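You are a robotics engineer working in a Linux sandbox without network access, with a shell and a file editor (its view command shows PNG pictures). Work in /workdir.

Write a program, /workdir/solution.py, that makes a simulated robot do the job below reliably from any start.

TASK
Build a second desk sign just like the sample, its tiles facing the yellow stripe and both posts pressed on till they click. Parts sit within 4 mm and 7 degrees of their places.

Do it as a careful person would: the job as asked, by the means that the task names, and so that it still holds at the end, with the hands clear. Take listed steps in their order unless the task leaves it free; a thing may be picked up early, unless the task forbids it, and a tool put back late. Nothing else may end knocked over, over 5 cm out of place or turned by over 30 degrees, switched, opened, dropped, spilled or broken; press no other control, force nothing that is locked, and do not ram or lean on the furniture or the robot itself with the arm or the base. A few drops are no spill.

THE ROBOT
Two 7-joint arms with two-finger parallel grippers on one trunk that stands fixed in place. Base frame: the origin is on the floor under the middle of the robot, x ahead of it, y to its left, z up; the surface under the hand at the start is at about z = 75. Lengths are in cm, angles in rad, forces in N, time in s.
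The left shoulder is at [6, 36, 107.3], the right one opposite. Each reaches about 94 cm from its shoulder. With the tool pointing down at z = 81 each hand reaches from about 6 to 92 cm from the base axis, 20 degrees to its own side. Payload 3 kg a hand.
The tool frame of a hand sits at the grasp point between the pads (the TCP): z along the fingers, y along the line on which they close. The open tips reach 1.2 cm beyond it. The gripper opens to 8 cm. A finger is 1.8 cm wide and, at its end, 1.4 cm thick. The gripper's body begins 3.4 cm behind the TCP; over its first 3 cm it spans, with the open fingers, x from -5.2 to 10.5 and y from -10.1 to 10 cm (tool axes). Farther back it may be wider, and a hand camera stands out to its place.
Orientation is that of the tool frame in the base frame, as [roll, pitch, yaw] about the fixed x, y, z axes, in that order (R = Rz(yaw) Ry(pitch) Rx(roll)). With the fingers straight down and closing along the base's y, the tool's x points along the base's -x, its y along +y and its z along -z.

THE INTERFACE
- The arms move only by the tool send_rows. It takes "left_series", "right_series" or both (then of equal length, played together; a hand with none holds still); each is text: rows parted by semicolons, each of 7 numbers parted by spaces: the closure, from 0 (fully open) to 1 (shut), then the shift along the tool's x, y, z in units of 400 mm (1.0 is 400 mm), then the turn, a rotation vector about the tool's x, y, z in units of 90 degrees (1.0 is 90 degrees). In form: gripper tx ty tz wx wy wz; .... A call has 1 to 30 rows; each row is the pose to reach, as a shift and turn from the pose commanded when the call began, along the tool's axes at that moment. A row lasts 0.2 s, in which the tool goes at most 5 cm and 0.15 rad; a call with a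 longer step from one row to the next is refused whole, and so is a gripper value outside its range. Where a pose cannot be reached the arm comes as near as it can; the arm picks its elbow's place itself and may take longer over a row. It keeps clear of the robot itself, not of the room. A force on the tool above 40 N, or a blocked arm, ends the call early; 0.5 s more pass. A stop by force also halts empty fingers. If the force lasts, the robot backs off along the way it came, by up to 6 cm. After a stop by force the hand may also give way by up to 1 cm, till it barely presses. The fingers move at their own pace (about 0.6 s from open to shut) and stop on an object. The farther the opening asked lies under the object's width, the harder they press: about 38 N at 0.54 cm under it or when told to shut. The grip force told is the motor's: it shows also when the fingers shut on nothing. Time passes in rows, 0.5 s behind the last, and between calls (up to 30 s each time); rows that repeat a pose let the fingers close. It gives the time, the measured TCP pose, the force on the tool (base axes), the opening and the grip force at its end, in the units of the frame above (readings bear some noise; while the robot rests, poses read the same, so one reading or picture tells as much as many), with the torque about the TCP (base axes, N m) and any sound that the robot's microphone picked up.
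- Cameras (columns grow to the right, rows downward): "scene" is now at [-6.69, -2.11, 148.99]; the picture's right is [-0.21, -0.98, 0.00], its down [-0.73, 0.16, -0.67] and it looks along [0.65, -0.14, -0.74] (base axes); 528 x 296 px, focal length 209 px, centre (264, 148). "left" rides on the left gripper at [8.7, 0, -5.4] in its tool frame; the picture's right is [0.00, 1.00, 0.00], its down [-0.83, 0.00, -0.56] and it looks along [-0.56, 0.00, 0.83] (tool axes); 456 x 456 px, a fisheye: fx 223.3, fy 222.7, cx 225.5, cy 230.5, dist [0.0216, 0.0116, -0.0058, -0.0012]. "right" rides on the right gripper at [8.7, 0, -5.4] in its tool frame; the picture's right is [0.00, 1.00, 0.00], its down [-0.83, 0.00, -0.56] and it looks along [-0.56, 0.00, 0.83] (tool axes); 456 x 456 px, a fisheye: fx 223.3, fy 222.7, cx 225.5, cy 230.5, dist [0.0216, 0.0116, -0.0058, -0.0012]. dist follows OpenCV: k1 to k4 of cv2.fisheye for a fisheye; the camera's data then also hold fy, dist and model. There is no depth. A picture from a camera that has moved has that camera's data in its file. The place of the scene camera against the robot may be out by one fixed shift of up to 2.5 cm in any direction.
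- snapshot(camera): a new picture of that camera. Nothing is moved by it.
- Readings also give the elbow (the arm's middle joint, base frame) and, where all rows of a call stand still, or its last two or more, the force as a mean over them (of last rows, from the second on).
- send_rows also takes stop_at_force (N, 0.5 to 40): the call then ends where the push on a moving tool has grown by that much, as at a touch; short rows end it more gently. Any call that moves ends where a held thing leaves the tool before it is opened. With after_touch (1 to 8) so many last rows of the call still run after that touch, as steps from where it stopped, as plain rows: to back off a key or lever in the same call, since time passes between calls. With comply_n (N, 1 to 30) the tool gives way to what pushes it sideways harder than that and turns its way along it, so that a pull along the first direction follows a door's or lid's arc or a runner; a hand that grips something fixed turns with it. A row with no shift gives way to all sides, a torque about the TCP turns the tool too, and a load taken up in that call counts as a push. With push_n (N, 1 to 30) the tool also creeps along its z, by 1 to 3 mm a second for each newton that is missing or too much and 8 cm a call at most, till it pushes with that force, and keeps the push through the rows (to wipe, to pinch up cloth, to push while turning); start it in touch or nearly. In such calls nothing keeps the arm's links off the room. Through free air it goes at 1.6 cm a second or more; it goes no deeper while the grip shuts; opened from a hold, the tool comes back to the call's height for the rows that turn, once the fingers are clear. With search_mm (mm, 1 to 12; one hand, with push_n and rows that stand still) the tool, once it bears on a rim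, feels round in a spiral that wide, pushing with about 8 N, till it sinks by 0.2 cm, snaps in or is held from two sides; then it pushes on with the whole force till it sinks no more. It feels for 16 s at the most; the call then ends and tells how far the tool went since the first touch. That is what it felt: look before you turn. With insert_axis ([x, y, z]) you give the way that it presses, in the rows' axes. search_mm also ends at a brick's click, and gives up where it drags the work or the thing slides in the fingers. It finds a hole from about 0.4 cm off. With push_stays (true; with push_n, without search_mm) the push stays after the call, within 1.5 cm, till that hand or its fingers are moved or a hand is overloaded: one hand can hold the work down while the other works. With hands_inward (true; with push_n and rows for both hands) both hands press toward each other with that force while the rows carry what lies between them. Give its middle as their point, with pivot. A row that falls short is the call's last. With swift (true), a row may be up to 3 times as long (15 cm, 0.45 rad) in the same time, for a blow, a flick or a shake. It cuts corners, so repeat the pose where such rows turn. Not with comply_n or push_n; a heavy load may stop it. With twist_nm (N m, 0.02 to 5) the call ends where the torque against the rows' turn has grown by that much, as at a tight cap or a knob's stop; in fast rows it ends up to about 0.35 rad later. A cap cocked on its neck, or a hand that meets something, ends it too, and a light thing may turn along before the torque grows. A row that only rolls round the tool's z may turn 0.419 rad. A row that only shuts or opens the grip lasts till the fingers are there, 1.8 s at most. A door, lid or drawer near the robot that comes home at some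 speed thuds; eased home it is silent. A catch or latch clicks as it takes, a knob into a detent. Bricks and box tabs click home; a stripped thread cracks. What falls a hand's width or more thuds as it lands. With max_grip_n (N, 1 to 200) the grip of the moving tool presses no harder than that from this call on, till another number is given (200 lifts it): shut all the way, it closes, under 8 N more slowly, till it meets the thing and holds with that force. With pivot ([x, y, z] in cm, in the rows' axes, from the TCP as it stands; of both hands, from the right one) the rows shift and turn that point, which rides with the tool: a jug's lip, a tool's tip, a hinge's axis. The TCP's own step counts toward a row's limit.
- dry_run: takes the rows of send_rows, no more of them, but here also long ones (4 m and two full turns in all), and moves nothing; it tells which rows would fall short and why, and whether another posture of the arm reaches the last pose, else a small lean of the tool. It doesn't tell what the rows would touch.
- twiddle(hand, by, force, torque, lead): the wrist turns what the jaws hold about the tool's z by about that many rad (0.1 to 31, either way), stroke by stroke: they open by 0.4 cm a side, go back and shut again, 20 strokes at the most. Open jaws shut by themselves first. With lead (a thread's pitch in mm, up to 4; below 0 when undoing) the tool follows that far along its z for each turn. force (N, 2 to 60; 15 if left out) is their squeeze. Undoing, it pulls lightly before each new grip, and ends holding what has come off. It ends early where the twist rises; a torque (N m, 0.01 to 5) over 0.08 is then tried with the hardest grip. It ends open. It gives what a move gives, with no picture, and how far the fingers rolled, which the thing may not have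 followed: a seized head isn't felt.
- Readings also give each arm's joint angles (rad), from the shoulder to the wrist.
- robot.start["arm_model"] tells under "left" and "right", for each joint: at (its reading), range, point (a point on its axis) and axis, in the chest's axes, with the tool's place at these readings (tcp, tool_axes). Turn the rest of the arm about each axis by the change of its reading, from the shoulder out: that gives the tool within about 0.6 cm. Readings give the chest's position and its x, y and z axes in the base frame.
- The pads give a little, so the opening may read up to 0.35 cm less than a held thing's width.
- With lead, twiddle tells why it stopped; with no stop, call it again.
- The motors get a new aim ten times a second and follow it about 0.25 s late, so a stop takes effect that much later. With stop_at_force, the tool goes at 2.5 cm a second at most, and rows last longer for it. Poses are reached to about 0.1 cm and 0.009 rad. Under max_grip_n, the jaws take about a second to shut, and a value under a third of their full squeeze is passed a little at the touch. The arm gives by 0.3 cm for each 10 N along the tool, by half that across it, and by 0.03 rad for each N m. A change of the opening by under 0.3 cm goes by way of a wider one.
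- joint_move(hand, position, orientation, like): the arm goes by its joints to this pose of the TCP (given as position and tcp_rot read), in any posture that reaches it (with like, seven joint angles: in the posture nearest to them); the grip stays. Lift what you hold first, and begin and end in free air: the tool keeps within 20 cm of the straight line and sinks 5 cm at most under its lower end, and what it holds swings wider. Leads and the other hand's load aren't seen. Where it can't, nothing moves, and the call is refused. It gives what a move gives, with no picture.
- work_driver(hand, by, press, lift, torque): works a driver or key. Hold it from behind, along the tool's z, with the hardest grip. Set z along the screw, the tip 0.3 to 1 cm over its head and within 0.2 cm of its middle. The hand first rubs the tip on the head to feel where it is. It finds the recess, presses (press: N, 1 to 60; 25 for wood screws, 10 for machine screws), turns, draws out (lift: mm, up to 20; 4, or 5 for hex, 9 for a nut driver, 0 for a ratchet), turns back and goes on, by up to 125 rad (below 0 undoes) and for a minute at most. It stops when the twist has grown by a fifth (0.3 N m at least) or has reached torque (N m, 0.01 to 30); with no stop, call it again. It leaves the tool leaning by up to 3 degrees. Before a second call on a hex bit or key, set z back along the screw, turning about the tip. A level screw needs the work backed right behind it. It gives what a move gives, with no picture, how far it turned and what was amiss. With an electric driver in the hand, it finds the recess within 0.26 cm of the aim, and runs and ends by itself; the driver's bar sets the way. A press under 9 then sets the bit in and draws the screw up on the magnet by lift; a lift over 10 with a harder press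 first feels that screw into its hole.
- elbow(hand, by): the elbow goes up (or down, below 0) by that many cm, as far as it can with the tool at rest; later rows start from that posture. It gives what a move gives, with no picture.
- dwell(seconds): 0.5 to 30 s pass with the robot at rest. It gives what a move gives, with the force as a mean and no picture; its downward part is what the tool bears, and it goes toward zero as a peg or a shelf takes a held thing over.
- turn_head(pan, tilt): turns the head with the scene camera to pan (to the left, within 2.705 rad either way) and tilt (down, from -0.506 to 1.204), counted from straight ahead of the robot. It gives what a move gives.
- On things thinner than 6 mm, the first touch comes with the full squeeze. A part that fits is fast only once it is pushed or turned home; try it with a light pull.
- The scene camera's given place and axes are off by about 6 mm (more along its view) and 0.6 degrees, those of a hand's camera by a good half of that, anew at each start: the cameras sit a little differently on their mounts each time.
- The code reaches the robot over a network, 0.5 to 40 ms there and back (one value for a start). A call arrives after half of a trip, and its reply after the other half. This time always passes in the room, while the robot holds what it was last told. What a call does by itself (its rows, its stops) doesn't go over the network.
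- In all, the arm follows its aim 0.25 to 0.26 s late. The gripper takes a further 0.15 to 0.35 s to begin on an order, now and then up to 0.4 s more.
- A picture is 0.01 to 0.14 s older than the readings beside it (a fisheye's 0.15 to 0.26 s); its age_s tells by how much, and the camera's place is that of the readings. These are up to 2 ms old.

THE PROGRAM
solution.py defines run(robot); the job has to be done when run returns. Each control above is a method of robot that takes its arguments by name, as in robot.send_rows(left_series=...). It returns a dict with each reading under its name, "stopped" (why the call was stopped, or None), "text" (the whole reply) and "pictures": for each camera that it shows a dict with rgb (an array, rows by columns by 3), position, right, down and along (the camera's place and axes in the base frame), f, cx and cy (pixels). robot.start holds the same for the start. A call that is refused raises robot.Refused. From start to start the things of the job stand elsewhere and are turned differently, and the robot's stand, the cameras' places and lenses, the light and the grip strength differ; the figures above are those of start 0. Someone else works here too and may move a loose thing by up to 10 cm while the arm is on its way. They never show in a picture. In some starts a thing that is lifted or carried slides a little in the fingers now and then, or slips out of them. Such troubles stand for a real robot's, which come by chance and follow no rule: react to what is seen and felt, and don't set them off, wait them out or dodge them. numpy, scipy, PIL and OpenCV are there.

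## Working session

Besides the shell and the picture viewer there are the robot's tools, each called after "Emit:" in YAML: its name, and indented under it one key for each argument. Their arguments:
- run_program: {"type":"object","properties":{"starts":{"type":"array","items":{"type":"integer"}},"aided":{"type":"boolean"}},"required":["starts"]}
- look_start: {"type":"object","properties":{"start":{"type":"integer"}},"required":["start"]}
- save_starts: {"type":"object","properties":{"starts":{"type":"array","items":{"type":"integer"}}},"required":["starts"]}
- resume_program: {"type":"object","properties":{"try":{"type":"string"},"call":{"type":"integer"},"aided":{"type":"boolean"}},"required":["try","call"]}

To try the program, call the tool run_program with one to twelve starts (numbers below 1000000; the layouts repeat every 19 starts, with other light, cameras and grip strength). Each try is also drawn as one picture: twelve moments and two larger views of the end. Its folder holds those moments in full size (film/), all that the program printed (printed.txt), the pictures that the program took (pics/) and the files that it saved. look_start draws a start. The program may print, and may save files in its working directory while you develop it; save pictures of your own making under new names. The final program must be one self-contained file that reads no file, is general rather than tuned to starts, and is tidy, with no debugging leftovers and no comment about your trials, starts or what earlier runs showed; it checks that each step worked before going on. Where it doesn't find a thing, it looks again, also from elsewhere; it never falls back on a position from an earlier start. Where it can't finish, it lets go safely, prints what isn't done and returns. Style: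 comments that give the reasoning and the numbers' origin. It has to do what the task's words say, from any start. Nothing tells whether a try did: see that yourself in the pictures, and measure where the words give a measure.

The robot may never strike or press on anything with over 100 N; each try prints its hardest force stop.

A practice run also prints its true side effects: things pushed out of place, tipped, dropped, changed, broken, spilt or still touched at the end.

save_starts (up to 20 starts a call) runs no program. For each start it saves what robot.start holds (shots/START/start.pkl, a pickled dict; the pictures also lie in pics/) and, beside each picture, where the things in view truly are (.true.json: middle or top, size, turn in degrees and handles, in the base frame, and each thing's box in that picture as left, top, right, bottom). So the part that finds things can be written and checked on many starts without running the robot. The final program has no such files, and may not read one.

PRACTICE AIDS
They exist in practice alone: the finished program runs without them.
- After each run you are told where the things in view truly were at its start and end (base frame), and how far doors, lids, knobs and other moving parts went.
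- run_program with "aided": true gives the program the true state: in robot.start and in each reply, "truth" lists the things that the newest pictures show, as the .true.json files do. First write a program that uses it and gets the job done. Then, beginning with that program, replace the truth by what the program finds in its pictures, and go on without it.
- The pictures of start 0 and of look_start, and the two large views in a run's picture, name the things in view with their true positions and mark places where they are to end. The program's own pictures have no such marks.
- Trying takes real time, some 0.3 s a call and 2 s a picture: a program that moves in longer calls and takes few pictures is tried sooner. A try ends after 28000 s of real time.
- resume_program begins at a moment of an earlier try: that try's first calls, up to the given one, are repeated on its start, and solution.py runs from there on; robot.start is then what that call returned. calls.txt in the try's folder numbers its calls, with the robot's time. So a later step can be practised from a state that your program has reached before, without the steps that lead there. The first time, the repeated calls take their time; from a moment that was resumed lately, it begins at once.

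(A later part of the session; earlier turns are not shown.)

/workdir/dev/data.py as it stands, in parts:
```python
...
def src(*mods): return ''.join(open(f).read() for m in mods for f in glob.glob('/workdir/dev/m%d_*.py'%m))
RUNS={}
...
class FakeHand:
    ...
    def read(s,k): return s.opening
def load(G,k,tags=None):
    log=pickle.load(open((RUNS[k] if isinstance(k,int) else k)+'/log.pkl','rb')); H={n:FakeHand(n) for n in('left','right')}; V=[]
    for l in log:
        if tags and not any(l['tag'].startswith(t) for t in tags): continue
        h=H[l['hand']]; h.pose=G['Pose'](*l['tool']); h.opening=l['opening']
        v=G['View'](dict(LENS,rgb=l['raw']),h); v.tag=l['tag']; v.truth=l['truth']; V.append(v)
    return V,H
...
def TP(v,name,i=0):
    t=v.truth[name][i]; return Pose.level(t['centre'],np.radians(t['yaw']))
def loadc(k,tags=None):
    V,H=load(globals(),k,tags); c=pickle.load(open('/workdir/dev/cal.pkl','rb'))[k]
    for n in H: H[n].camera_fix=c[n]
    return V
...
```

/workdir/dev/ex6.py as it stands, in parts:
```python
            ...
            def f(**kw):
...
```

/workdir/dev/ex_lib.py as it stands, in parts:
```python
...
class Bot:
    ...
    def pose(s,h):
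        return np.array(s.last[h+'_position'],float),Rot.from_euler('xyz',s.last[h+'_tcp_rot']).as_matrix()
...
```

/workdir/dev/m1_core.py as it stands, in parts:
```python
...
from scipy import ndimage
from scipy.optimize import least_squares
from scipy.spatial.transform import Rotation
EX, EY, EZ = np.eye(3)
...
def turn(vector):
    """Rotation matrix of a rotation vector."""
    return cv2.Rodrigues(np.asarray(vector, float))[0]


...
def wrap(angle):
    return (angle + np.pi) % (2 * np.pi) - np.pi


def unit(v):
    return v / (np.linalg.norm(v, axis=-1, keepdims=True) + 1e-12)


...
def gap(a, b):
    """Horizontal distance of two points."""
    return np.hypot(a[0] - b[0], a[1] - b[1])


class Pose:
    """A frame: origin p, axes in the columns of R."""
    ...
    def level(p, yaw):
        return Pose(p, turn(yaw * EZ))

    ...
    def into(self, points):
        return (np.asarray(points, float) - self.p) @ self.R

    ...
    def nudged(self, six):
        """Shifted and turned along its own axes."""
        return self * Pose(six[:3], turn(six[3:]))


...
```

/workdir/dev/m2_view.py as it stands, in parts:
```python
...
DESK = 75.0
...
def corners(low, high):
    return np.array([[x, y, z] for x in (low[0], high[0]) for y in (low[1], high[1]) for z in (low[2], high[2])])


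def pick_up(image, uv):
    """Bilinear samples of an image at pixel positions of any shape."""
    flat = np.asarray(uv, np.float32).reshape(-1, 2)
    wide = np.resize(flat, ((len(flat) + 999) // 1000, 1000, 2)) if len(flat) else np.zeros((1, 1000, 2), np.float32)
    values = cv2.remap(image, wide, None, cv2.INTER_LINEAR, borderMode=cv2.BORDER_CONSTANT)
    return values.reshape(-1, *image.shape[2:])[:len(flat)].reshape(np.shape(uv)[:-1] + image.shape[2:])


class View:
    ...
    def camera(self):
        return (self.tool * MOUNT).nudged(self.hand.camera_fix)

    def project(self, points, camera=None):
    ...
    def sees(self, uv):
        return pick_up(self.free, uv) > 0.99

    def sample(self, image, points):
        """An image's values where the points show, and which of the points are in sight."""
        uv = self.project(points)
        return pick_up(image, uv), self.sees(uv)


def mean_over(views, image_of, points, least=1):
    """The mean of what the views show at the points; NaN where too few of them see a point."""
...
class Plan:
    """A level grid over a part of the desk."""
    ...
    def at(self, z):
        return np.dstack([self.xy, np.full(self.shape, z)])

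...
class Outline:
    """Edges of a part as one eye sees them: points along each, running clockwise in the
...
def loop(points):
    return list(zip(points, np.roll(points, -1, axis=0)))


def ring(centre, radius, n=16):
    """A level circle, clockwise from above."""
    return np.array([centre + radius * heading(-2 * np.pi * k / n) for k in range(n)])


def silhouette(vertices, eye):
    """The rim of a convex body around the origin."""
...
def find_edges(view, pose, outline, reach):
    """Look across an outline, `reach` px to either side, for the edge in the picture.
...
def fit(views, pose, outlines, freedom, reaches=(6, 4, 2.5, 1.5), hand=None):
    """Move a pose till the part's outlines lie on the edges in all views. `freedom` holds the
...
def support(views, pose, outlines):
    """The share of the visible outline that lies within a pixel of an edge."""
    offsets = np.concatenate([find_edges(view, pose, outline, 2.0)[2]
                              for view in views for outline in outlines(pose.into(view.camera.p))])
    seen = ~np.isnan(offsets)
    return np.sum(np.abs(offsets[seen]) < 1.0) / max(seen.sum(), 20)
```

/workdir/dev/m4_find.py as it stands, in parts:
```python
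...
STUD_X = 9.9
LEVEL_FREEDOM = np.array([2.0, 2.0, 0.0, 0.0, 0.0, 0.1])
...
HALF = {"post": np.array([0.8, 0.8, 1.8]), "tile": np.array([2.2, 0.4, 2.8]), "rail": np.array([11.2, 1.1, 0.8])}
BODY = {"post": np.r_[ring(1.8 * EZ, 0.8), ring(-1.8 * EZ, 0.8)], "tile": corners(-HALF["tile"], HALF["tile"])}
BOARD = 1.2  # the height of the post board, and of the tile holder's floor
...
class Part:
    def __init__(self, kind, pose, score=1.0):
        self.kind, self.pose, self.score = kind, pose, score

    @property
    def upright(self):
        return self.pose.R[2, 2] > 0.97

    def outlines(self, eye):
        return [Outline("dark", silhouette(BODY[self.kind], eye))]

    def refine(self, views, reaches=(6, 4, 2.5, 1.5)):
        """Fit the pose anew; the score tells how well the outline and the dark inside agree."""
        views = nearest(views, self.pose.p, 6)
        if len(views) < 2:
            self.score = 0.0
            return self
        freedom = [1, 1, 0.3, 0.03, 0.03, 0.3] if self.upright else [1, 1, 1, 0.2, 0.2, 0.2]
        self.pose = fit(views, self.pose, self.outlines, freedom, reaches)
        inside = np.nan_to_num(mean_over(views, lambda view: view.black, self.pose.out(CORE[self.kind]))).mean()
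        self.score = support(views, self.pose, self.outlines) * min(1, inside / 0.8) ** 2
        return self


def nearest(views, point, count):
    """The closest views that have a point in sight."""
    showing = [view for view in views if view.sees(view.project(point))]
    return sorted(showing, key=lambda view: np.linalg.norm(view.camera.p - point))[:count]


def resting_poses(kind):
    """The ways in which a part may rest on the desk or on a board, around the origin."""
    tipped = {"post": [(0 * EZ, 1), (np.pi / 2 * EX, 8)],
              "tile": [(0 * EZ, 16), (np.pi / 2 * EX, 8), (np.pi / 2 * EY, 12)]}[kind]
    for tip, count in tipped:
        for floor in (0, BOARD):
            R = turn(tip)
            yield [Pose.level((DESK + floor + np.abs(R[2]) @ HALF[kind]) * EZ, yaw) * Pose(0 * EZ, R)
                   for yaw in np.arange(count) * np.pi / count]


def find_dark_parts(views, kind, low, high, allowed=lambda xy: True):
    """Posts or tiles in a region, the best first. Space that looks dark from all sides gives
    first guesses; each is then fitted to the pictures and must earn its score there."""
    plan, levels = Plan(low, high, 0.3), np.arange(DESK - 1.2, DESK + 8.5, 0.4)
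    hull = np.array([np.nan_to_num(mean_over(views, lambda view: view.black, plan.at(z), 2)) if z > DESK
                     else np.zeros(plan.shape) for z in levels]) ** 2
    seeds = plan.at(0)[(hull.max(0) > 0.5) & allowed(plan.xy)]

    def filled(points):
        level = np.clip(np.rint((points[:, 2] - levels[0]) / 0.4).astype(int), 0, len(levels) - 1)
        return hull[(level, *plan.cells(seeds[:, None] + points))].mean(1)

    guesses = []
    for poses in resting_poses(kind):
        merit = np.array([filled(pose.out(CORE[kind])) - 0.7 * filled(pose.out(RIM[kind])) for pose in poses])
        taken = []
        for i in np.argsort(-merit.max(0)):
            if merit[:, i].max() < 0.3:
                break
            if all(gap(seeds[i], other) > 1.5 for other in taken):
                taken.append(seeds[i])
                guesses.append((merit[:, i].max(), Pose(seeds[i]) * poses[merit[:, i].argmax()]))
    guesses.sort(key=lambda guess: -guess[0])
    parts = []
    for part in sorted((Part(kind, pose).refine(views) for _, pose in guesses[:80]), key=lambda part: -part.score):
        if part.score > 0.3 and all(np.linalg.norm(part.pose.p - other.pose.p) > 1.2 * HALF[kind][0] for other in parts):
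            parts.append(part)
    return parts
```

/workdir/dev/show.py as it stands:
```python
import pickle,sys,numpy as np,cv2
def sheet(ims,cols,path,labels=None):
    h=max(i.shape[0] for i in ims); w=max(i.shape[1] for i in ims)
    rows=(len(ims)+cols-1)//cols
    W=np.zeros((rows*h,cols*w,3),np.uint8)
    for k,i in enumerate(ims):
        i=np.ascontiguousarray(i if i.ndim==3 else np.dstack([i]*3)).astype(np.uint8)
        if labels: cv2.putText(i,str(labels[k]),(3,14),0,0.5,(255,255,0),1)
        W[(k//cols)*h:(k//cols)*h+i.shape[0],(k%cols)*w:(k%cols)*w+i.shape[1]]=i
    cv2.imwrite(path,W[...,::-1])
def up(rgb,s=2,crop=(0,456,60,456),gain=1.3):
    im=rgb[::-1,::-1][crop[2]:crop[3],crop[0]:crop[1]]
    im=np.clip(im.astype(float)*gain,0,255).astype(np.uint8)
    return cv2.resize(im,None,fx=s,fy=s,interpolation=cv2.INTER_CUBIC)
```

View /tmp/s.png

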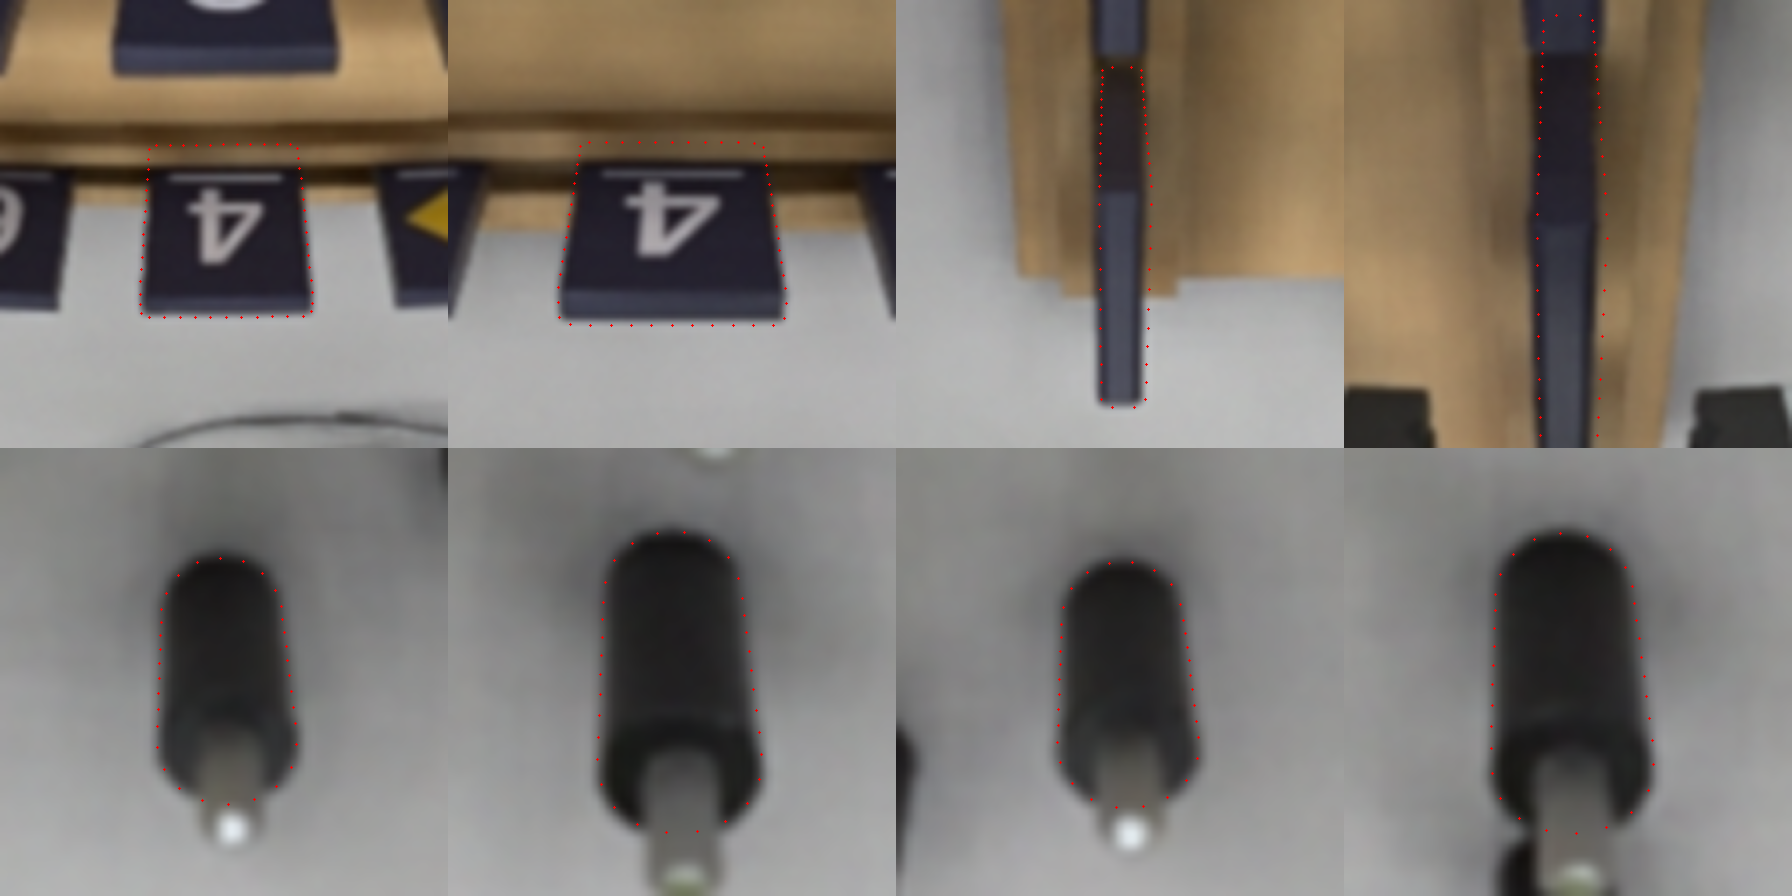

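```bash
cd /workdir; python3 - <<'E'
s=open('dev/m4_find.py').read()
s=s.replace('''        return [Outline("dark", silhouette(BODY[self.kind], eye))]
''','''        body = BODY[self.kind]
        if self.kind == "tile" and self.upright and DESK + 3.3 < self.pose.p[2] < DESK + 4.5:
            # It stands in a slot, which hides its lowest centimetre.
            body = np.maximum(body, [-9, -9, -1.8])
        return [Outline("dark", silhouette(body, eye))]
''')
s=s.replace("freedom = [1, 1, 0.3, 0.03, 0.03, 0.3] if self.upright else [1, 1, 1, 0.2, 0.2, 0.2]","freedom = [1, 1, 0, 0, 0, 0.3] if self.upright else [1, 1, 1, 0.2, 0.2, 0.2]")
open('dev/m4_find.py','w').write(s)
E
cat >> dev/data.py <<'E'
def sample_pose(k):
    T=pickle.load(open(RUNS[k]+'/log.pkl','rb'))[-1]['truth']; t=T['sample sign'][0]; return Pose.level([*t['centre'][:2],75],np.radians(t['yaw']))
E
cat > /tmp/c.py <<'E'
exec(open('/workdir/dev/data.py').read()); exec(src(1,2,4))
for k in range(19):
    V=loadc(k,['survey','cal']+sys.argv[1:]); T=V[7].truth; t0=time.time(); S=sample_pose(k)
    lo,hi=(34,-56),(S.p[0]+4,54)
    def ok(xy): q=S.into(np.dstack([xy,xy[...,0]*0])); return (abs(q[...,0])>12.5)|(q[...,1]<-3.2)
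    out=[]
    for kind in('post','tile'):
        P=find_dark_parts(V,kind,lo,hi,ok); tr=[t for n in T for t in T[n] if n.endswith(kind)]; good=[];bad=[]
        for p in P:
            c=p.pose.p if kind=='tile' else p.pose.out([0,0,.95*(1 if p.upright else 0)])
            e=min(np.linalg.norm(t['centre']-c) for t in tr)
            if e<(1.2 if kind=='post' and not p.upright else .4): good.append(f'{p.score:.2f}/{e:.2f}'.replace('0.','.'))
            else: bad.append(f'{p.score:.2f}@{p.pose.p.round().astype(int)}{"U" if p.upright else ""}')
        out.append(f"{kind} {len(good)}/{len(tr)} {' '.join(good)} BAD {' '.join(bad[:2])}")
    print(k,' || '.join(out),'%.1fs'%(time.time()-t0))
E
python3 /tmp/c.py holder
```

```text
0 post 2/2 .94/.05 .92/.05 BAD 0.57@[67 12 78] 0.55@[ 69 -13  78]U || tile 6/6 .81/.17 .80/.11 .76/.18 .74/.06 .70/.04 .63/.05 BAD 0.59@[66 15 79] 0.47@[65 22 79] 6.4s
1 post 2/2 .87/.10 .85/.15 BAD 0.52@[76 36 78] 0.49@[72 -4 78]U || tile 5/6 .88/.17 .87/.20 .84/.19 .82/.09 .47/.21 BAD 0.59@[67 29 79] 0.58@[67 33 79] 6.8s
2 post 3/2 .90/.09 .75/.81 .47/.44 BAD 0.65@[ 69 -23  75] 0.49@[73 21 78] || tile 6/6 .87/.13 .83/.25 .82/.24 .76/.08 .65/.11 .59/.17 BAD 0.50@[64 22 79] 0.46@[73 18 79]U 6.6s
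3 post 2/2 1.00/.07 .86/.05 BAD 0.59@[51  3 78]U 0.51@[ 58 -38  76] || tile 5/6 .81/.14 .80/.07 .71/.04 .70/.10 .64/.03 BAD 0.67@[61 17 79] 0.49@[53 19 79]U 5.5s
4 post 2/2 .98/.07 .95/.17 BAD 0.63@[73  1 78]U 0.59@[ 49 -20  77]U || tile 6/6 .77/.05 .74/.15 .68/.25 .57/.16 .56/.16 .54/.07 BAD 0.55@[68 29 79] 0.51@[67 35 79] 6.5s
5 post 2/2 .93/.07 .92/.06 BAD 0.58@[87 52 77] 0.55@[87 52 78]U || tile 6/6 .77/.02 .73/.05 .68/.07 .68/.03 .58/.03 .54/.10 BAD 0.50@[56 41 79] 0.49@[ 49 -57  77] 6.0s
6 post 2/2 .99/.08 .94/.06 BAD 0.63@[ 61 -25  77]U 0.61@[ 45 -27  77]U || tile 5/6 .80/.16 .78/.09 .75/.14 .63/.08 .60/.17 BAD 0.69@[51 29 79] 0.45@[51 25 79] 3.9s
7 post 2/2 .99/.08 .90/.05 BAD 0.57@[77 25 78] 0.55@[69 38 77] || tile 6/6 .87/.12 .87/.17 .80/.11 .76/.05 .73/.18 .63/.16 BAD 0.60@[69 35 79] 0.55@[69 28 79] 7.0s
8 post 2/2 .95/.06 .94/.08 BAD 0.69@[ 60 -14  78]U 0.56@[62 -1 78]U || tile 6/6 .92/.19 .90/.15 .88/.13 .86/.13 .66/.09 .62/.15 BAD 0.55@[102  38  78] 0.51@[75 27 79]U 6.8s
9 post 2/2 .96/.08 .96/.08 BAD 0.55@[ 50 -12  78]U 0.52@[92 52 77] || tile 6/6 .90/.09 .81/.04 .76/.13 .70/.14 .68/.11 .62/.06 BAD 0.51@[69 31 79]U 0.49@[61 37 79] 6.6s
10 post 2/2 .92/.15 .92/.13 BAD 0.54@[102  48  77] 0.51@[70 39 77] || tile 5/6 .85/.08 .81/.08 .77/.12 .54/.07 .53/.01 BAD 0.66@[70 39 79] 0.56@[71 35 79] 7.3s
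11 post 2/2 .94/.07 .84/.06 BAD 0.53@[ 71 -12  78]U 0.51@[ 59 -18  76] || tile 6/6 .91/.08 .86/.15 .85/.10 .81/.10 .73/.15 .71/.05 BAD 0.53@[67 28 79] 0.49@[67 22 79]U 5.5s
12 post 2/2 .97/.09 .92/.06 BAD 0.60@[44 56 76] 0.55@[65 -6 78]U || tile 6/6 .84/.03 .83/.05 .81/.04 .76/.06 .73/.04 .70/.10 BAD 0.61@[69 14 79] 0.47@[68 21 79] 6.8s
13 post 2/2 .92/.06 .92/.07 BAD 0.54@[68 -7 76] 0.50@[61 35 78]U || tile 6/6 .91/.17 .84/.14 .83/.07 .74/.12 .71/.07 .64/.17 BAD 0.54@[71 29 79] 0.52@[61 33 79] 6.7s
14 post 2/2 .98/.07 .88/.05 BAD 0.67@[ 45 -10  78]U 0.52@[ 53 -36  78]U || tile 6/6 .80/.18 .74/.04 .73/.21 .66/.19 .55/.02 .46/.03 BAD 0.44@[58 29 79] 0.39@[66 28 79]U 6.8s
15 post 2/2 .88/.07 .83/.09 BAD 0.61@[40  2 78]U 0.51@[ 46 -15  78]U || tile 6/6 .89/.12 .83/.07 .81/.08 .73/.05 .71/.08 .69/.10 BAD 0.48@[50 27 79]U 0.44@[50 19 79]U 5.4s
16 post 2/2 .96/.05 .91/.06 BAD 0.54@[63  4 78]U 0.53@[ 62 -24  77]U || tile 5/6 .75/.08 .66/.07 .66/.13 .64/.01 .63/.03 BAD 0.48@[50 29 78]U 0.45@[50 26 79] 5.4s
17 post 3/2 .84/.08 .75/.86 .51/.51 BAD 0.56@[ 56 -25  76] 0.49@[98 37 77] || tile 6/6 .96/.13 .82/.04 .80/.10 .67/.10 .64/.05 .60/.06 BAD 0.49@[96 38 78] 0.48@[68 27 79] 7.2s
18 post 2/2 .84/.07 .83/.13 BAD 0.53@[ 83 -53  77]U 0.49@[ 69 -25  77] || tile 5/6 .74/.17 .73/.24 .72/.19 .68/.20 .52/.11 BAD 0.55@[64 16 79] 0.47@[72 19 79]U 5.8s
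```

```bash
cd /workdir; python3 - <<'E'
s=open('dev/m4_find.py').read()
s=s.replace('''        body = BODY[self.kind]
        if self.kind == "tile" and self.upright and DESK + 3.3 < self.pose.p[2] < DESK + 4.5:
            # It stands in a slot, which hides its lowest centimetre.
            body = np.maximum(body, [-9, -9, -1.8])
        return [Outline("dark", silhouette(body, eye))]
''','''        if self.kind == "tile" and self.upright and 0.5 < self.bottom - DESK < 1.7:
            # It stands in a slot, which hides its lowest centimetre.
            lines = silhouette(np.maximum(BODY["tile"], [-9, -9, -1.6]), eye)
            return [Outline("dark", [(a, b) for a, b in lines if max(a[2], b[2]) > 0])]
        return [Outline("dark", silhouette(BODY[self.kind], eye))]
''')
s=s.replace('''    def outlines(self, eye):
        if self.kind == "tile"''','''    @property
    def bottom(self):
        return self.pose.out(BODY[self.kind])[:, 2].min()

    def outlines(self, eye):
        if self.kind == "tile"''')
s=s.replace('''min(1, inside / 0.8) ** 2
''','''min(1, inside / 0.8) ** 2
        if not -0.3 < self.bottom - DESK < 2.5:
            self.score *= 0.5
''')
a=s.index("def resting_poses"); b=s.index("def find_dark_parts")
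s=s[:a]+'''# How a part may rest: its turn from upright, the height of what it rests on, and into how
# many steps half a turn about the vertical is parted for the first guess.
STANDING_POST = [(0 * EZ, 0, 1), (0 * EZ, BOARD, 1)]
LYING_POST = [(np.pi / 2 * EX, 0, 8), (np.pi / 2 * EX, BOARD, 8)]
HELD_TILE = [(0 * EZ, BOARD, 24)]
FALLEN_TILE = [(np.pi / 2 * EX, 0, 12), (np.pi / 2 * EX, BOARD, 12), (np.pi / 2 * EY, 0, 12), (0 * EZ, 0, 24)]


'''+s[b:]
s=s.replace("def find_dark_parts(views, kind, low, high, allowed=lambda xy: True):","def find_dark_parts(views, kind, rests, low, high, allowed=lambda xy: True):")
s=s.replace('''    for poses in resting_poses(kind):
''','''    for tip, floor, count in rests:
        rest = Pose((DESK + floor + np.abs(turn(tip)[2]) @ HALF[kind]) * EZ, turn(tip))
        poses = [Pose.level(0 * EZ, yaw) * rest for yaw in np.arange(count) * np.pi / count]
''')
s=s.replace("> 1.2 * HALF[kind][0] for other in parts","> HALF[kind][2] for other in parts")
open('dev/m4_find.py','w').write(s)
E
cat > /tmp/c.py <<'E'
exec(open('/workdir/dev/data.py').read()); exec(src(1,2,4)); E=[]
for k in range(19):
    V=loadc(k,['survey','cal']+sys.argv[1:]); T=V[7].truth; t0=time.time(); S=sample_pose(k)
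    lo,hi=(34,-56),(S.p[0]+4,54)
    def ok(xy): q=S.into(np.dstack([xy,xy[...,0]*0])); return (abs(q[...,0])>12.5)|(q[...,1]<-3.2)
    out=[]
    for kind,rests in(('post',STANDING_POST+LYING_POST),('tile',HELD_TILE)):
        P=find_dark_parts(V,kind,rests,lo,hi,ok); tr=[t for n in T for t in T[n] if n.endswith(kind)]; good=[];bad=[]
        for p in P:
            c=p.pose.p if kind=='tile' else p.pose.out([0,0,.95*(1 if p.upright else 0)])
            t=min(tr,key=lambda t:np.linalg.norm(t['centre']-c)); e=np.linalg.norm(t['centre']-c)
            if e<(1.2 if kind=='post' and not p.upright else .4):
                good.append(f'{p.score:.2f}'.replace('0.','.'))
                if kind=='tile': E.append(np.r_[Pose.level(t['centre'],np.radians(t['yaw'])).into(c)[:2],np.degrees(wrap(2*(p.pose.yaw-np.radians(t['yaw'])))/2)])
            else: bad.append(f'{p.score:.2f}@{p.pose.p.round().astype(int)}{"U" if p.upright else ""}')
        out.append(f"{kind} {len(good)}/{len(tr)} {' '.join(good)} BAD {' '.join(bad[:1])}")
    print(k,' || '.join(out),'%.1fs'%(time.time()-t0))
E=np.array(E); print(E.mean(0),E.std(0),abs(E).max(0))
E
python3 /tmp/c.py holder
```

```text
0 post 2/2 .94 .92 BAD 0.57@[67 12 78] || tile 6/6 .90 .88 .88 .87 .85 .78 BAD 0.36@[66 16 79]U 4.9s
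1 post 2/2 .87 .85 BAD 0.52@[76 36 78] || tile 6/6 .95 .92 .91 .86 .58 .57 BAD 0.51@[67 33 79]U 5.6s
2 post 2/2 .90 .75 BAD 0.49@[73 21 78] || tile 6/6 .92 .89 .88 .85 .74 .66 BAD 0.41@[64 23 79]U 5.3s
3 post 2/2 1.00 .86 BAD 0.42@[62 21 78]U || tile 6/6 .97 .89 .83 .80 .72 .71 BAD 0.43@[53 19 79]U 4.1s
4 post 2/2 .98 .95 BAD 0.49@[59 38 78] || tile 6/6 .79 .75 .72 .71 .67 .61 BAD 0.38@[87 46 79]U 5.4s
5 post 2/2 .93 .92 BAD 0.58@[87 52 77] || tile 6/6 .90 .84 .74 .73 .68 .59 BAD 0.58@[87 51 79]U 4.9s
6 post 2/2 .99 .94 BAD 0.53@[52 30 77] || tile 6/6 .88 .87 .84 .81 .79 .63 BAD  3.4s
7 post 2/2 .99 .90 BAD 0.57@[77 25 78] || tile 6/6 .92 .91 .88 .83 .78 .74 BAD 0.45@[69 35 79]U 6.3s
8 post 2/2 .95 .94 BAD 0.54@[83 30 78] || tile 6/6 .98 .93 .90 .90 .77 .72 BAD 0.38@[75 27 79]U 6.5s
9 post 2/2 .96 .96 BAD 0.52@[92 52 77] || tile 6/6 .97 .97 .79 .78 .73 .71 BAD 0.43@[69 31 79]U 6.1s
10 post 2/2 .92 .92 BAD 0.54@[102  48  77] || tile 6/6 .88 .81 .80 .73 .64 .60 BAD 0.39@[70 36 79]U 7.0s
11 post 2/2 .94 .84 BAD 0.49@[68 19 78] || tile 6/6 .98 .97 .94 .91 .83 .79 BAD 0.45@[67 22 79]U 4.8s
12 post 2/2 .97 .92 BAD 0.60@[44 56 76] || tile 6/6 .93 .92 .90 .87 .79 .79 BAD 0.42@[69 14 79]U 5.7s
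13 post 2/2 .92 .92 BAD 0.50@[61 35 78]U || tile 6/6 .97 .96 .85 .84 .78 .72 BAD 0.43@[71 30 79]U 5.7s
14 post 2/2 .98 .88 BAD 0.46@[67 31 78] || tile 6/6 .90 .89 .77 .72 .63 .56 BAD 0.35@[65 22 79]U 5.4s
15 post 2/2 .88 .83 BAD 0.40@[58 23 78] || tile 6/6 .97 .91 .86 .82 .79 .74 BAD 0.42@[50 27 79]U 4.2s
16 post 2/2 .96 .91 BAD 0.52@[59 34 78] || tile 6/6 .95 .84 .82 .77 .72 .56 BAD 0.30@[50 26 79]U 3.7s
17 post 2/2 .84 .75 BAD 0.49@[98 37 77] || tile 6/6 .97 .94 .79 .73 .72 .60 BAD 0.40@[49 53 79]U 5.7s
18 post 2/2 .84 .83 BAD 0.53@[ 83 -53  77]U || tile 6/6 .75 .73 .72 .64 .54 .49 BAD 0.31@[64 18 79]U 4.3s
[-0.01 -0.06  0.03] [0.04 0.06 1.42] [0.14 0.22 4.39]
```

```bash
cd /workdir
cat > /tmp/c.py <<'E'
exec(open('/workdir/dev/data.py').read()); exec(src(1,2,4)); ims=[]
x,z=np.meshgrid(np.arange(-2.2,2.21,.1),np.arange(2.8,-2.81,-.1)); F=np.dstack([x,0*x-.4,z])
for k in (1,5,8,10,12,17):
    V=loadc(k,['survey','holder','sample']); S=sample_pose(k); S=fit(nearest(V,S.p,4),S,stripe_outlines,LEVEL_FREEDOM)
    for v in ([v for v in V if v.tag=='sample'][0],V[0]):
        for X in (-6.75,-2.25,2.25,6.75):
            c,s=v.sample(v.rgb,S.out(F+[X,0,3.8])); ims.append(cv2.resize(np.clip(c*200*(.5+.5*s[...,None]),0,255),None,fx=2,fy=2))
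    for v in [v for v in V if v.tag=='holder']:
        for n in ('number two tile','number three tile','number eight tile','number four tile','number six tile','arrow tile'):
            c,s=v.sample(v.rgb,TP(v,n).out(F)); ims.append(cv2.resize(np.clip(c*200*(.5+.5*s[...,None]),0,255),None,fx=2,fy=2))
sheet(ims,20,'/tmp/s.png')
E
python3 /tmp/c.py
```

```text
(no output)
```

View /tmp/s.png

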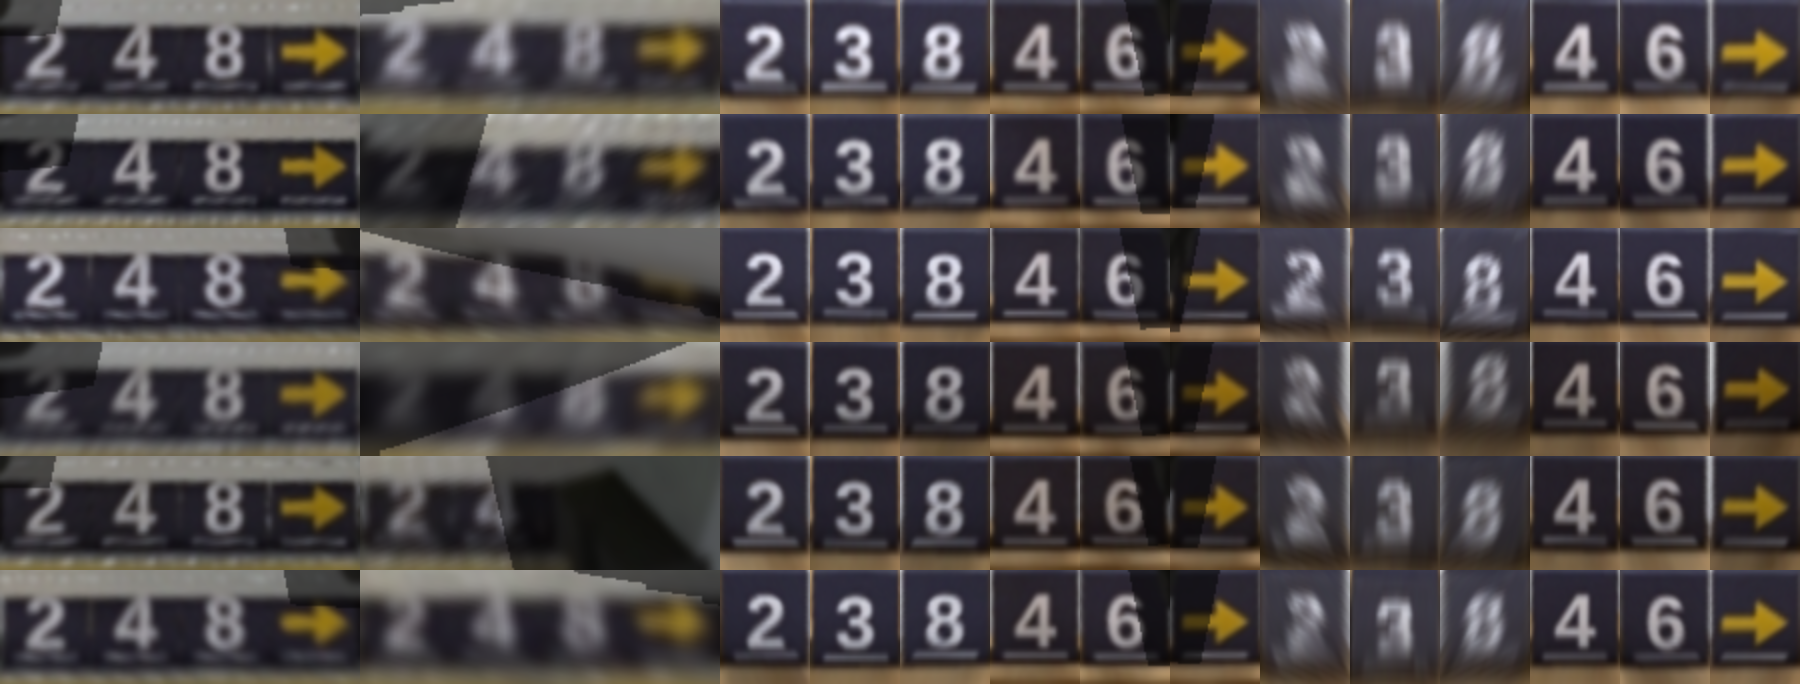

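```bash
cd /workdir; cat >> dev/m4_find.py <<'E'


def pin_up(views, post):
    """Turn a lying post's frame so that z points at the end with the grey pin."""
    def pin(sign):
        on = np.array([[0, 0, sign * z] for z in (2.3, 2.8, 3.3)])
        aside = 0.9 * unit(np.cross(post.pose.R[2], EZ))
        dark = [np.nanmean(mean_over(nearest(views, post.pose.p, 4), lambda view: view.shades["dark"],
                                     post.pose.out(on + k * aside))) for k in (-1, 0, 1)]
        return dark[1] - max(dark[0], dark[2])

    if pin(-1) > pin(1):
        post.pose = post.pose.nudged([0, 0, 0, np.pi, 0, 0])


# --------------------------------------------------------------------------
# The print on the tiles
# --------------------------------------------------------------------------

PLACES = (-6.75, -2.25, 2.25, 6.75)  # along the 18 cm slot
SEATED = 3.8                         # height of a tile's middle in the foot

# A grid over the print, 1 mm fine, from the underline to above the figures.
FACE = np.array([[[x, -0.4, z] for x in np.arange(-20, 21) / 10] for z in np.arange(22, -21, -1) / 10])
HALF_TURNS = [Pose(0 * EZ, turn(np.pi * axis)) for axis in (0 * EZ, EZ, EY, EX)]


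def faces(views, pose):
    """The front of a tile as the two views that resolve it best show it. White and yellow
    print are both light in red."""
    shown = []
    for view in views:
        uv = view.project(pose.out(FACE))
        if pose.into(view.camera.p)[1] < -2 and view.sees(uv[8:]).all():
            stretch = np.linalg.svd([uv[0, -1] - uv[0, 0], uv[-1, 0] - uv[0, 0]])[1][1]
            shown.append((stretch, cv2.GaussianBlur(1 - pick_up(view.shades["dark"], uv), (0, 0), 1.0)))
    shown.sort(key=lambda pair: -pair[0])
    return [face for stretch, face in shown[:2] if stretch > max(10, 0.7 * shown[0][0])]


def likeness(these, those, top):
    """The best correlation of two sets of faces, allowing a shift of 3 mm. Rows above `top`
    are left out."""
    return max([cv2.matchTemplate(a[top - 3:], b[top:-3, 3:-3], cv2.TM_CCOEFF_NORMED).max()
                for a in these for b in those if a.std() > 0.04] or [0])


def facing_front(views, pose, print_, top=3):
    """Of the four ways to lay a frame in a tile, the one that shows this print upright."""
    scored = [(likeness(faces(views, pose * flip), print_, top), pose * flip) for flip in HALF_TURNS]
    return max(scored, key=lambda pair: pair[0])


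def tiles_for(views, sample, tiles):
    """The tile for each place of the sample, from left to right, and how well they match."""
    # The sample's rail hides its tiles from 1 cm above their middle (row 12) upward.
    prints = [faces(views, sample * Pose([x, 0, SEATED])) for x in PLACES]
    scores = np.array([[[likeness(faces(views, tile.pose * flip), print_, 12) for flip in HALF_TURNS[:2]]
                        for tile in tiles] for print_ in prints])
    chosen = []
    for place, i in zip(*linear_sum_assignment(-scores.max(2))):
        tile = Part("tile", tiles[i].pose * HALF_TURNS[scores[place, i].argmax()], scores[place, i].max())
        tile.print = faces(views, tile.pose)
        chosen.append(tile)
    return chosen
E
sed -i 's/^from scipy.optimize import least_squares/from scipy.optimize import linear_sum_assignment/' dev/m1_core.py
cat > /tmp/c.py <<'E'
exec(open('/workdir/dev/data.py').read()); exec(src(1,2,4))
N=('number two tile','number four tile','number eight tile','arrow tile','number three tile','number six tile')
for k in range(19):
    if k in(14,16): continue
    V=loadc(k,['survey','holder','sample']); S=sample_pose(k); S=fit(nearest(V,S.p,4),S,stripe_outlines,LEVEL_FREEDOM); v=V[7]
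    T=[Part('tile',TP(v,n)).refine(V) for n in N]
    pr=[faces(V,S*Pose([x,0,SEATED])) for x in PLACES]
    sc=np.array([[max(likeness(faces(V,t.pose*f),p,12) for f in HALF_TURNS[:2]) for t in T] for p in pr])
    d=np.diag(sc).copy(); o=sc.copy(); o[range(4),range(4)]=0
    own=[[round(float(likeness(faces(V[:8],t.pose*f),faces(V[8:],t.pose),3)),2) for f in (HALF_TURNS[0],HALF_TURNS[2])] for t in T[2:4]]
    print(k,d,o.max(1),own)
for k in (2,17):
    V=loadc(k,['survey','cal']); t=[t for t in V[7].truth['sign post'] if t['tilt']>5][0]; c=np.array(t['centre'])
    p=find_dark_parts(V,'post',LYING_POST,c-4,c+4)[0]; pin_up(V,p); print(p.pose.out([0,0,.95]),c,p.pose.R[:,2])
E
python3 /tmp/c.py
```

```text
0 [0.98 0.99 0.97 0.  ] [0.79 0.83 0.92 0.  ] [[0.0, 0.0], [0.95, 0.56]]
1 [0.95 0.98 0.98 0.97] [0.82 0.81 0.94 0.65] [[0.95, 0.74], [0.96, 0.52]]
2 [0.85 0.97 0.96 0.88] [0.78 0.81 0.9  0.69] [[0.94, 0.74], [0.96, 0.45]]
3 [0.98 0.98 0.98 0.  ] [0.79 0.82 0.93 0.  ] [[0.0, 0.0], [0.9, 0.25]]
4 [0.99 0.98 0.98 0.94] [0.8  0.82 0.93 0.71] [[0.0, 0.0], [0.95, 0.64]]
5 [0.97 0.99 0.98 0.99] [0.82 0.81 0.93 0.69] [[0.0, 0.0], [0.0, 0.56]]
6 [0.94 0.97 0.99 0.99] [0.81 0.82 0.94 0.64] [[0.0, 0.0], [0.0, 0.0]]
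7 [0.95 0.98 0.99 0.93] [0.8  0.82 0.93 0.7 ] [[0.95, 0.84], [0.95, 0.44]]
8 [0.99 0.98 0.97 0.88] [0.79 0.8  0.91 0.69] [[0.95, 0.74], [0.96, 0.47]]
9 [0.97 0.98 0.9  0.94] [0.77 0.8  0.89 0.71] [[0.0, 0.0], [0.96, 0.53]]
10 [0.89 0.91 0.97 0.98] [0.81 0.83 0.92 0.68] [[0.95, 0.86], [0.96, 0.4]]
11 [0.97 0.98 0.98 0.  ] [0.78 0.81 0.92 0.  ] [[0.0, 0.0], [0.93, 0.43]]
12 [0.94 0.98 0.98 0.98] [0.79 0.81 0.93 0.65] [[0.0, 0.0], [0.96, 0.5]]
13 [0.96 0.98 0.98 0.94] [0.81 0.83 0.92 0.68] [[0.0, 0.78], [0.95, 0.35]]
15 [0.97 0.98 0.97 0.93] [0.8  0.8  0.94 0.75] [[0.0, 0.0], [0.0, 0.0]]
17 [0.97 0.96 0.96 0.  ] [0.8  0.82 0.93 0.  ] [[0.95, 0.76], [0.97, 0.56]]
18 [0.98 0.97 0.96 0.98] [0.84 0.81 0.91 0.66] [[0.89, 0.7], [0.93, 0.34]]
[ 61.95 -23.76  75.8 ] [ 61.8 -22.   75.8] [ 0.07 -1.    0.03]
[ 60.46 -23.71  75.81] [ 60.3 -21.9  75.8] [ 0.12 -0.99  0.05]
```

```bash
cd /workdir; python3 - <<'E'
s=open('dev/m4_find.py').read()
s=s.replace('''        dark = [np.nanmean(mean_over(nearest(views, post.pose.p, 4), lambda view: view.shades["dark"],
                                     post.pose.out(on + k * aside))) for k in (-1, 0, 1)]
        return dark[1] - max(dark[0], dark[2])
''','''        # From the other end the body would hide these points.
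        open_views = [view for view in views if sign * unit(post.pose.into(view.camera.p))[2] > -0.35]
        dark = np.nan_to_num([mean_over(nearest(open_views, post.pose.p, 3), lambda view: view.shades["dark"],
                                        post.pose.out(on + k * aside)) for k in (-1, 0, 1)])
        return np.mean(dark[1] - np.maximum(dark[0], dark[2]))
''')
s+='''

# --------------------------------------------------------------------------
# The rail. Its frame is in its middle, x along it, z along its two holes.
# --------------------------------------------------------------------------

BODY["rail"] = corners(-HALF["rail"], HALF["rail"])


class Rail(Part):
    def __init__(self, pose):
        super().__init__("rail", pose)

    def outlines(self, eye):
        """The long edges, the short ones and the holes of the faces that are turned to the eye."""
        half, lines = HALF["rail"], [[], [], []]
        for a, b in ((a, b) for a in BODY["rail"] for b in BODY["rail"] if np.sum(a != b) == 1 and np.all(a <= b)):
            # A face seen at a grazing angle is too narrow to show two edges.
            if np.any((a == b) & (eye * np.sign(a) - half > 0.15 * np.linalg.norm(eye - (a + b) / 2 * [0, 1, 1]))):
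                lines[int(a[0] == b[0])].append((a, b))
        top = np.sign(eye[2])
        for x in (-STUD_X, STUD_X):
            hole = np.array([x, 0, top * half[2]])
            if top * unit(eye - hole)[2] > 0.3:
                lines[2] += loop(ring(hole, 0.4, 12)[::int(top)])
        return [Outline(shade, group, spacing)
                for shade, group, spacing in zip(("metal", "metal", "dark"), lines, (0.8, 0.3, 1)) if group]

    def refine(self, views, reaches=(5, 3, 2, 1.5)):
        views = nearest(views, self.pose.p, 6)
        if len(views) < 2:
            self.score = 0.0
            return self
        self.pose = fit(views, self.pose, self.outlines, [1, 1, 1, 0.02, 0.08, 0.08], reaches)
        # The ends and the holes tell the rail from other long edges, so each group counts alike.
        groups = [support(views, self.pose, lambda eye: self.outlines(eye)[i:i + 1]) for i in range(3)]
        self.groups = groups
        self.score = np.mean(groups) * (1 if -0.3 < self.bottom - DESK < 2.5 else 0.5)
        return self


def find_rails(views, low, high, allowed):
    """Rails in a region, the best first. A guess is two long parallel edges with grey between."""
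    plan, guesses = Plan(low, high, 0.2), []
    for top in (1.6, 2.3, 2.9, 3.6):
        points, edges, grey, count = plan.at(DESK + top), 0, 0, 0
        for view in views:
            rgb, seen = view.sample(view.rgb, points)
            seen = seen & (np.linalg.norm(points - view.camera.p, axis=-1) < 48)
            slope = np.gradient(rgb[..., 1])
            # With its angle doubled, a slope points the same way whichever side is lighter.
            slope = (slope[0] + 1j * slope[1]) ** 2
            edges = edges + seen * slope / (np.abs(slope) + 0.025 ** 2)
            grey = grey + seen * ((np.ptp(rgb, axis=-1) < 0.2) & (rgb[..., 1] > 0.5))
            count = count + seen
        edges, grey = edges / (count + 1), grey / np.maximum(count, 1) * allowed(plan.xy)
        size = int(np.hypot(*plan.shape))
        for yaw in np.radians(np.arange(0, 180, 2)):
            # Look at the plan turned so that this direction runs down its rows.
            M = turn(yaw * EZ)[1::-1, 1::-1]
            M = np.c_[M, np.array(plan.shape[::-1]) / 2 - M @ [size / 2, size / 2]]
            layers = np.dstack([(-edges * np.exp(-2j * yaw)).real, grey]).astype(np.float32)
            layers = cv2.blur(cv2.warpAffine(layers, M, (size, size), flags=cv2.WARP_INVERSE_MAP + cv2.INTER_LINEAR), (1, 111))
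            for reach, R in ((5.5, np.eye(3)), (4, turn(np.pi / 2 * EX))):
                rim = [np.roll(layers[..., 0], -int(np.floor(k * reach)), axis=1) for k in (1, -1)]
                merit = (np.minimum(*rim) + 0.25 * sum(rim)) * layers[..., 1] ** 2
                row, column = np.unravel_index(merit.argmax(), merit.shape)
                xy = plan.low + plan.cell * (M @ [column, row, 1])[::-1]
                z = DESK + top - np.abs(R[2]) @ HALF["rail"]
                if z > DESK + 0.7:
                    guesses.append((merit.max(), Pose.level([*xy, z], yaw) * Pose(0 * EZ, R)))
    guesses.sort(key=lambda guess: -guess[0])
    return sorted((Rail(pose).refine(views) for _, pose in guesses[:24]), key=lambda rail: -rail.score)
'''
open('dev/m4_find.py','w').write(s)
s=open('dev/m2_view.py').read()
s=s.replace('''    offsets = np.concatenate([find_edges(view, pose, outline, 2.0)[2]
                              for view in views for outline in outlines(pose.into(view.camera.p))])''','''    offsets = np.concatenate([[np.nan]] + [find_edges(view, pose, outline, 2.0)[2]
                                           for view in views for outline in outlines(pose.into(view.camera.p))])''')
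open('dev/m2_view.py','w').write(s)
E
cat > /tmp/c.py <<'E'
exec(open('/workdir/dev/data.py').read()); exec(src(1,2,4))
for k in (2,17):
    V=loadc(k,['survey','cal']); t=[t for t in V[7].truth['sign post'] if t['tilt']>5][0]; c=np.array(t['centre'])
    p=find_dark_parts(V,'post',LYING_POST,c-4,c+4)[0]; pin_up(V,p); print(p.pose.out([0,0,.95]),c,p.pose.R[:,2])
for k in range(19):
    V=loadc(k,['survey','cal']); T=V[7]; t0=time.time(); S=sample_pose(k); F=TP(T,'sign foot')
    lo,hi=(34,-56),(S.p[0]+6,54)
    def ok(xy):
        P=np.dstack([xy,xy[...,0]*0]); q=S.into(P); f=F.into(P); return ((abs(q[...,0])>11.2)|(q[...,1]<-3.2))&((abs(f[...,0])>11.2)|(abs(f[...,1])>3.2))
    R=find_rails(V,lo,hi,ok); t=TP(T,'top rail'); r=R[0]
    far=[q for q in R if gap(q.pose.p,t.p)>1.5 or abs(q.pose.R[2,2]-r.pose.R[2,2])>.5]
    print(k,'%.2f'%r.score,np.array(r.groups),t.into(r.pose.p),'yaw %.1f'%np.degrees(wrap(2*(r.pose.yaw-t.yaw))/2),'tilt %.1f'%np.degrees(np.arccos(abs(r.pose.R[2,2]))),T.truth['top rail'][0]['tilt'],'| other',['%.2f'%q.score for q in far[:1]],[t.into(q.pose.p) for q in far[:1]],'%.1fs'%(time.time()-t0))
E
python3 /tmp/c.py
```

```text
[ 61.95 -23.76  75.8 ] [ 61.8 -22.   75.8] [ 0.07 -1.    0.03]
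[ 60.46 -23.71  75.81] [ 60.3 -21.9  75.8] [ 0.12 -0.99  0.05]
0 0.94 [0.96 0.86 1.  ] [-0.02  0.09 -0.12] yaw -0.1 tilt 0.3 0 | other ['0.49'] [array([-0.03,  0.36, -0.4 ])] 4.9s
1 0.63 [0.74 0.74 0.39] [-0.07 -0.03 -0.01] yaw 0.5 tilt 89.2 90 | other ['0.43'] [array([-0.1 ,  0.36, -0.06])] 5.5s
2 0.81 [0.86 0.56 0.99] [-0.12  0.06 -0.2 ] yaw -0.3 tilt 4.1 5 | other ['0.42'] [array([-0.53,  0.13,  0.03])] 4.9s
3 0.90 [0.93 0.77 1.  ] [-0.05 -0.01 -0.04] yaw -0.3 tilt 0.0 0 | other ['0.38'] [array([ 0.22, -2.29,  1.21])] 4.6s
4 0.85 [0.85 0.74 0.95] [ 0.03  0.04 -0.1 ] yaw -0.0 tilt 5.2 5 | other ['0.48'] [array([1.7 , 0.04, 0.07])] 5.1s
5 0.86 [0.81 0.8  0.98] [-0.07 -0.   -0.08] yaw -0.3 tilt 3.9 5 | other ['0.32'] [array([-2.39, -0.01, -0.31])] 5.0s
6 0.88 [0.88 0.83 0.92] [ 0.01  0.   -0.12] yaw -0.0 tilt 0.5 0 | other ['0.28'] [array([ 14.47, -11.99,   1.15])] 4.5s
7 0.83 [0.73 0.82 0.93] [ 0.02  0.02 -0.05] yaw 0.0 tilt 89.9 90 | other ['0.41'] [array([-0.03,  0.65,  0.48])] 5.4s
8 0.86 [0.93 0.94 0.72] [ 0.02 -0.02 -0.09] yaw 0.0 tilt 89.6 90 | other ['0.41'] [array([-0.03,  0.28,  0.59])] 5.8s
9 0.92 [0.91 0.85 1.  ] [-0.05  0.03 -0.06] yaw 0.5 tilt 0.3 0 | other ['0.51'] [array([-0.03, -0.25, -0.43])] 5.9s
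10 0.93 [0.94 0.87 0.98] [ 0.    0.1  -0.05] yaw 0.5 tilt 0.7 0 | other ['0.51'] [array([ 0.01, -0.22, -0.38])] 6.5s
11 0.90 [0.87 0.83 1.  ] [-0.07 -0.05 -0.12] yaw -0.3 tilt 3.6 4 | other ['0.34'] [array([-0.08,  0.1 , -0.1 ])] 7.5s
12 0.88 [0.93 0.7  1.  ] [-0.07 -0.08 -0.12] yaw 0.7 tilt 0.3 0 | other ['0.38'] [array([-0.06, -0.27, -0.47])] 9.0s
13 0.76 [0.72 0.72 0.84] [-0.05  0.1  -0.1 ] yaw 0.3 tilt 0.5 0 | other ['0.26'] [array([-1.78,  0.47,  1.15])] 10.0s
14 0.73 [0.78 0.84 0.56] [ 0.05 -0.05 -0.1 ] yaw 0.5 tilt 89.7 90 | other ['0.48'] [array([0.05, 0.25, 0.19])] 12.2s
15 0.89 [0.83 0.87 0.96] [-0.02 -0.02 -0.07] yaw 0.3 tilt 0.7 0 | other ['0.17'] [array([ 0.1 ,  1.55, -0.25])] 8.6s
16 0.92 [0.92 0.9  0.95] [-0.01 -0.04 -0.12] yaw 0.3 tilt 0.7 0 | other ['0.49'] [array([-0.04,  0.23, -0.42])] 5.9s
17 0.84 [0.81 0.77 0.94] [ 0.04  0.06 -0.04] yaw 0.5 tilt 3.0 5 | other ['0.42'] [array([-0.18,  2.65,  0.8 ])] 6.3s
18 0.88 [0.89 0.8  0.94] [ 0.04 -0.06 -0.14] yaw -0.1 tilt 0.2 0 | other ['0.33'] [array([-0.31,  2.09,  0.32])] 5.7s
```

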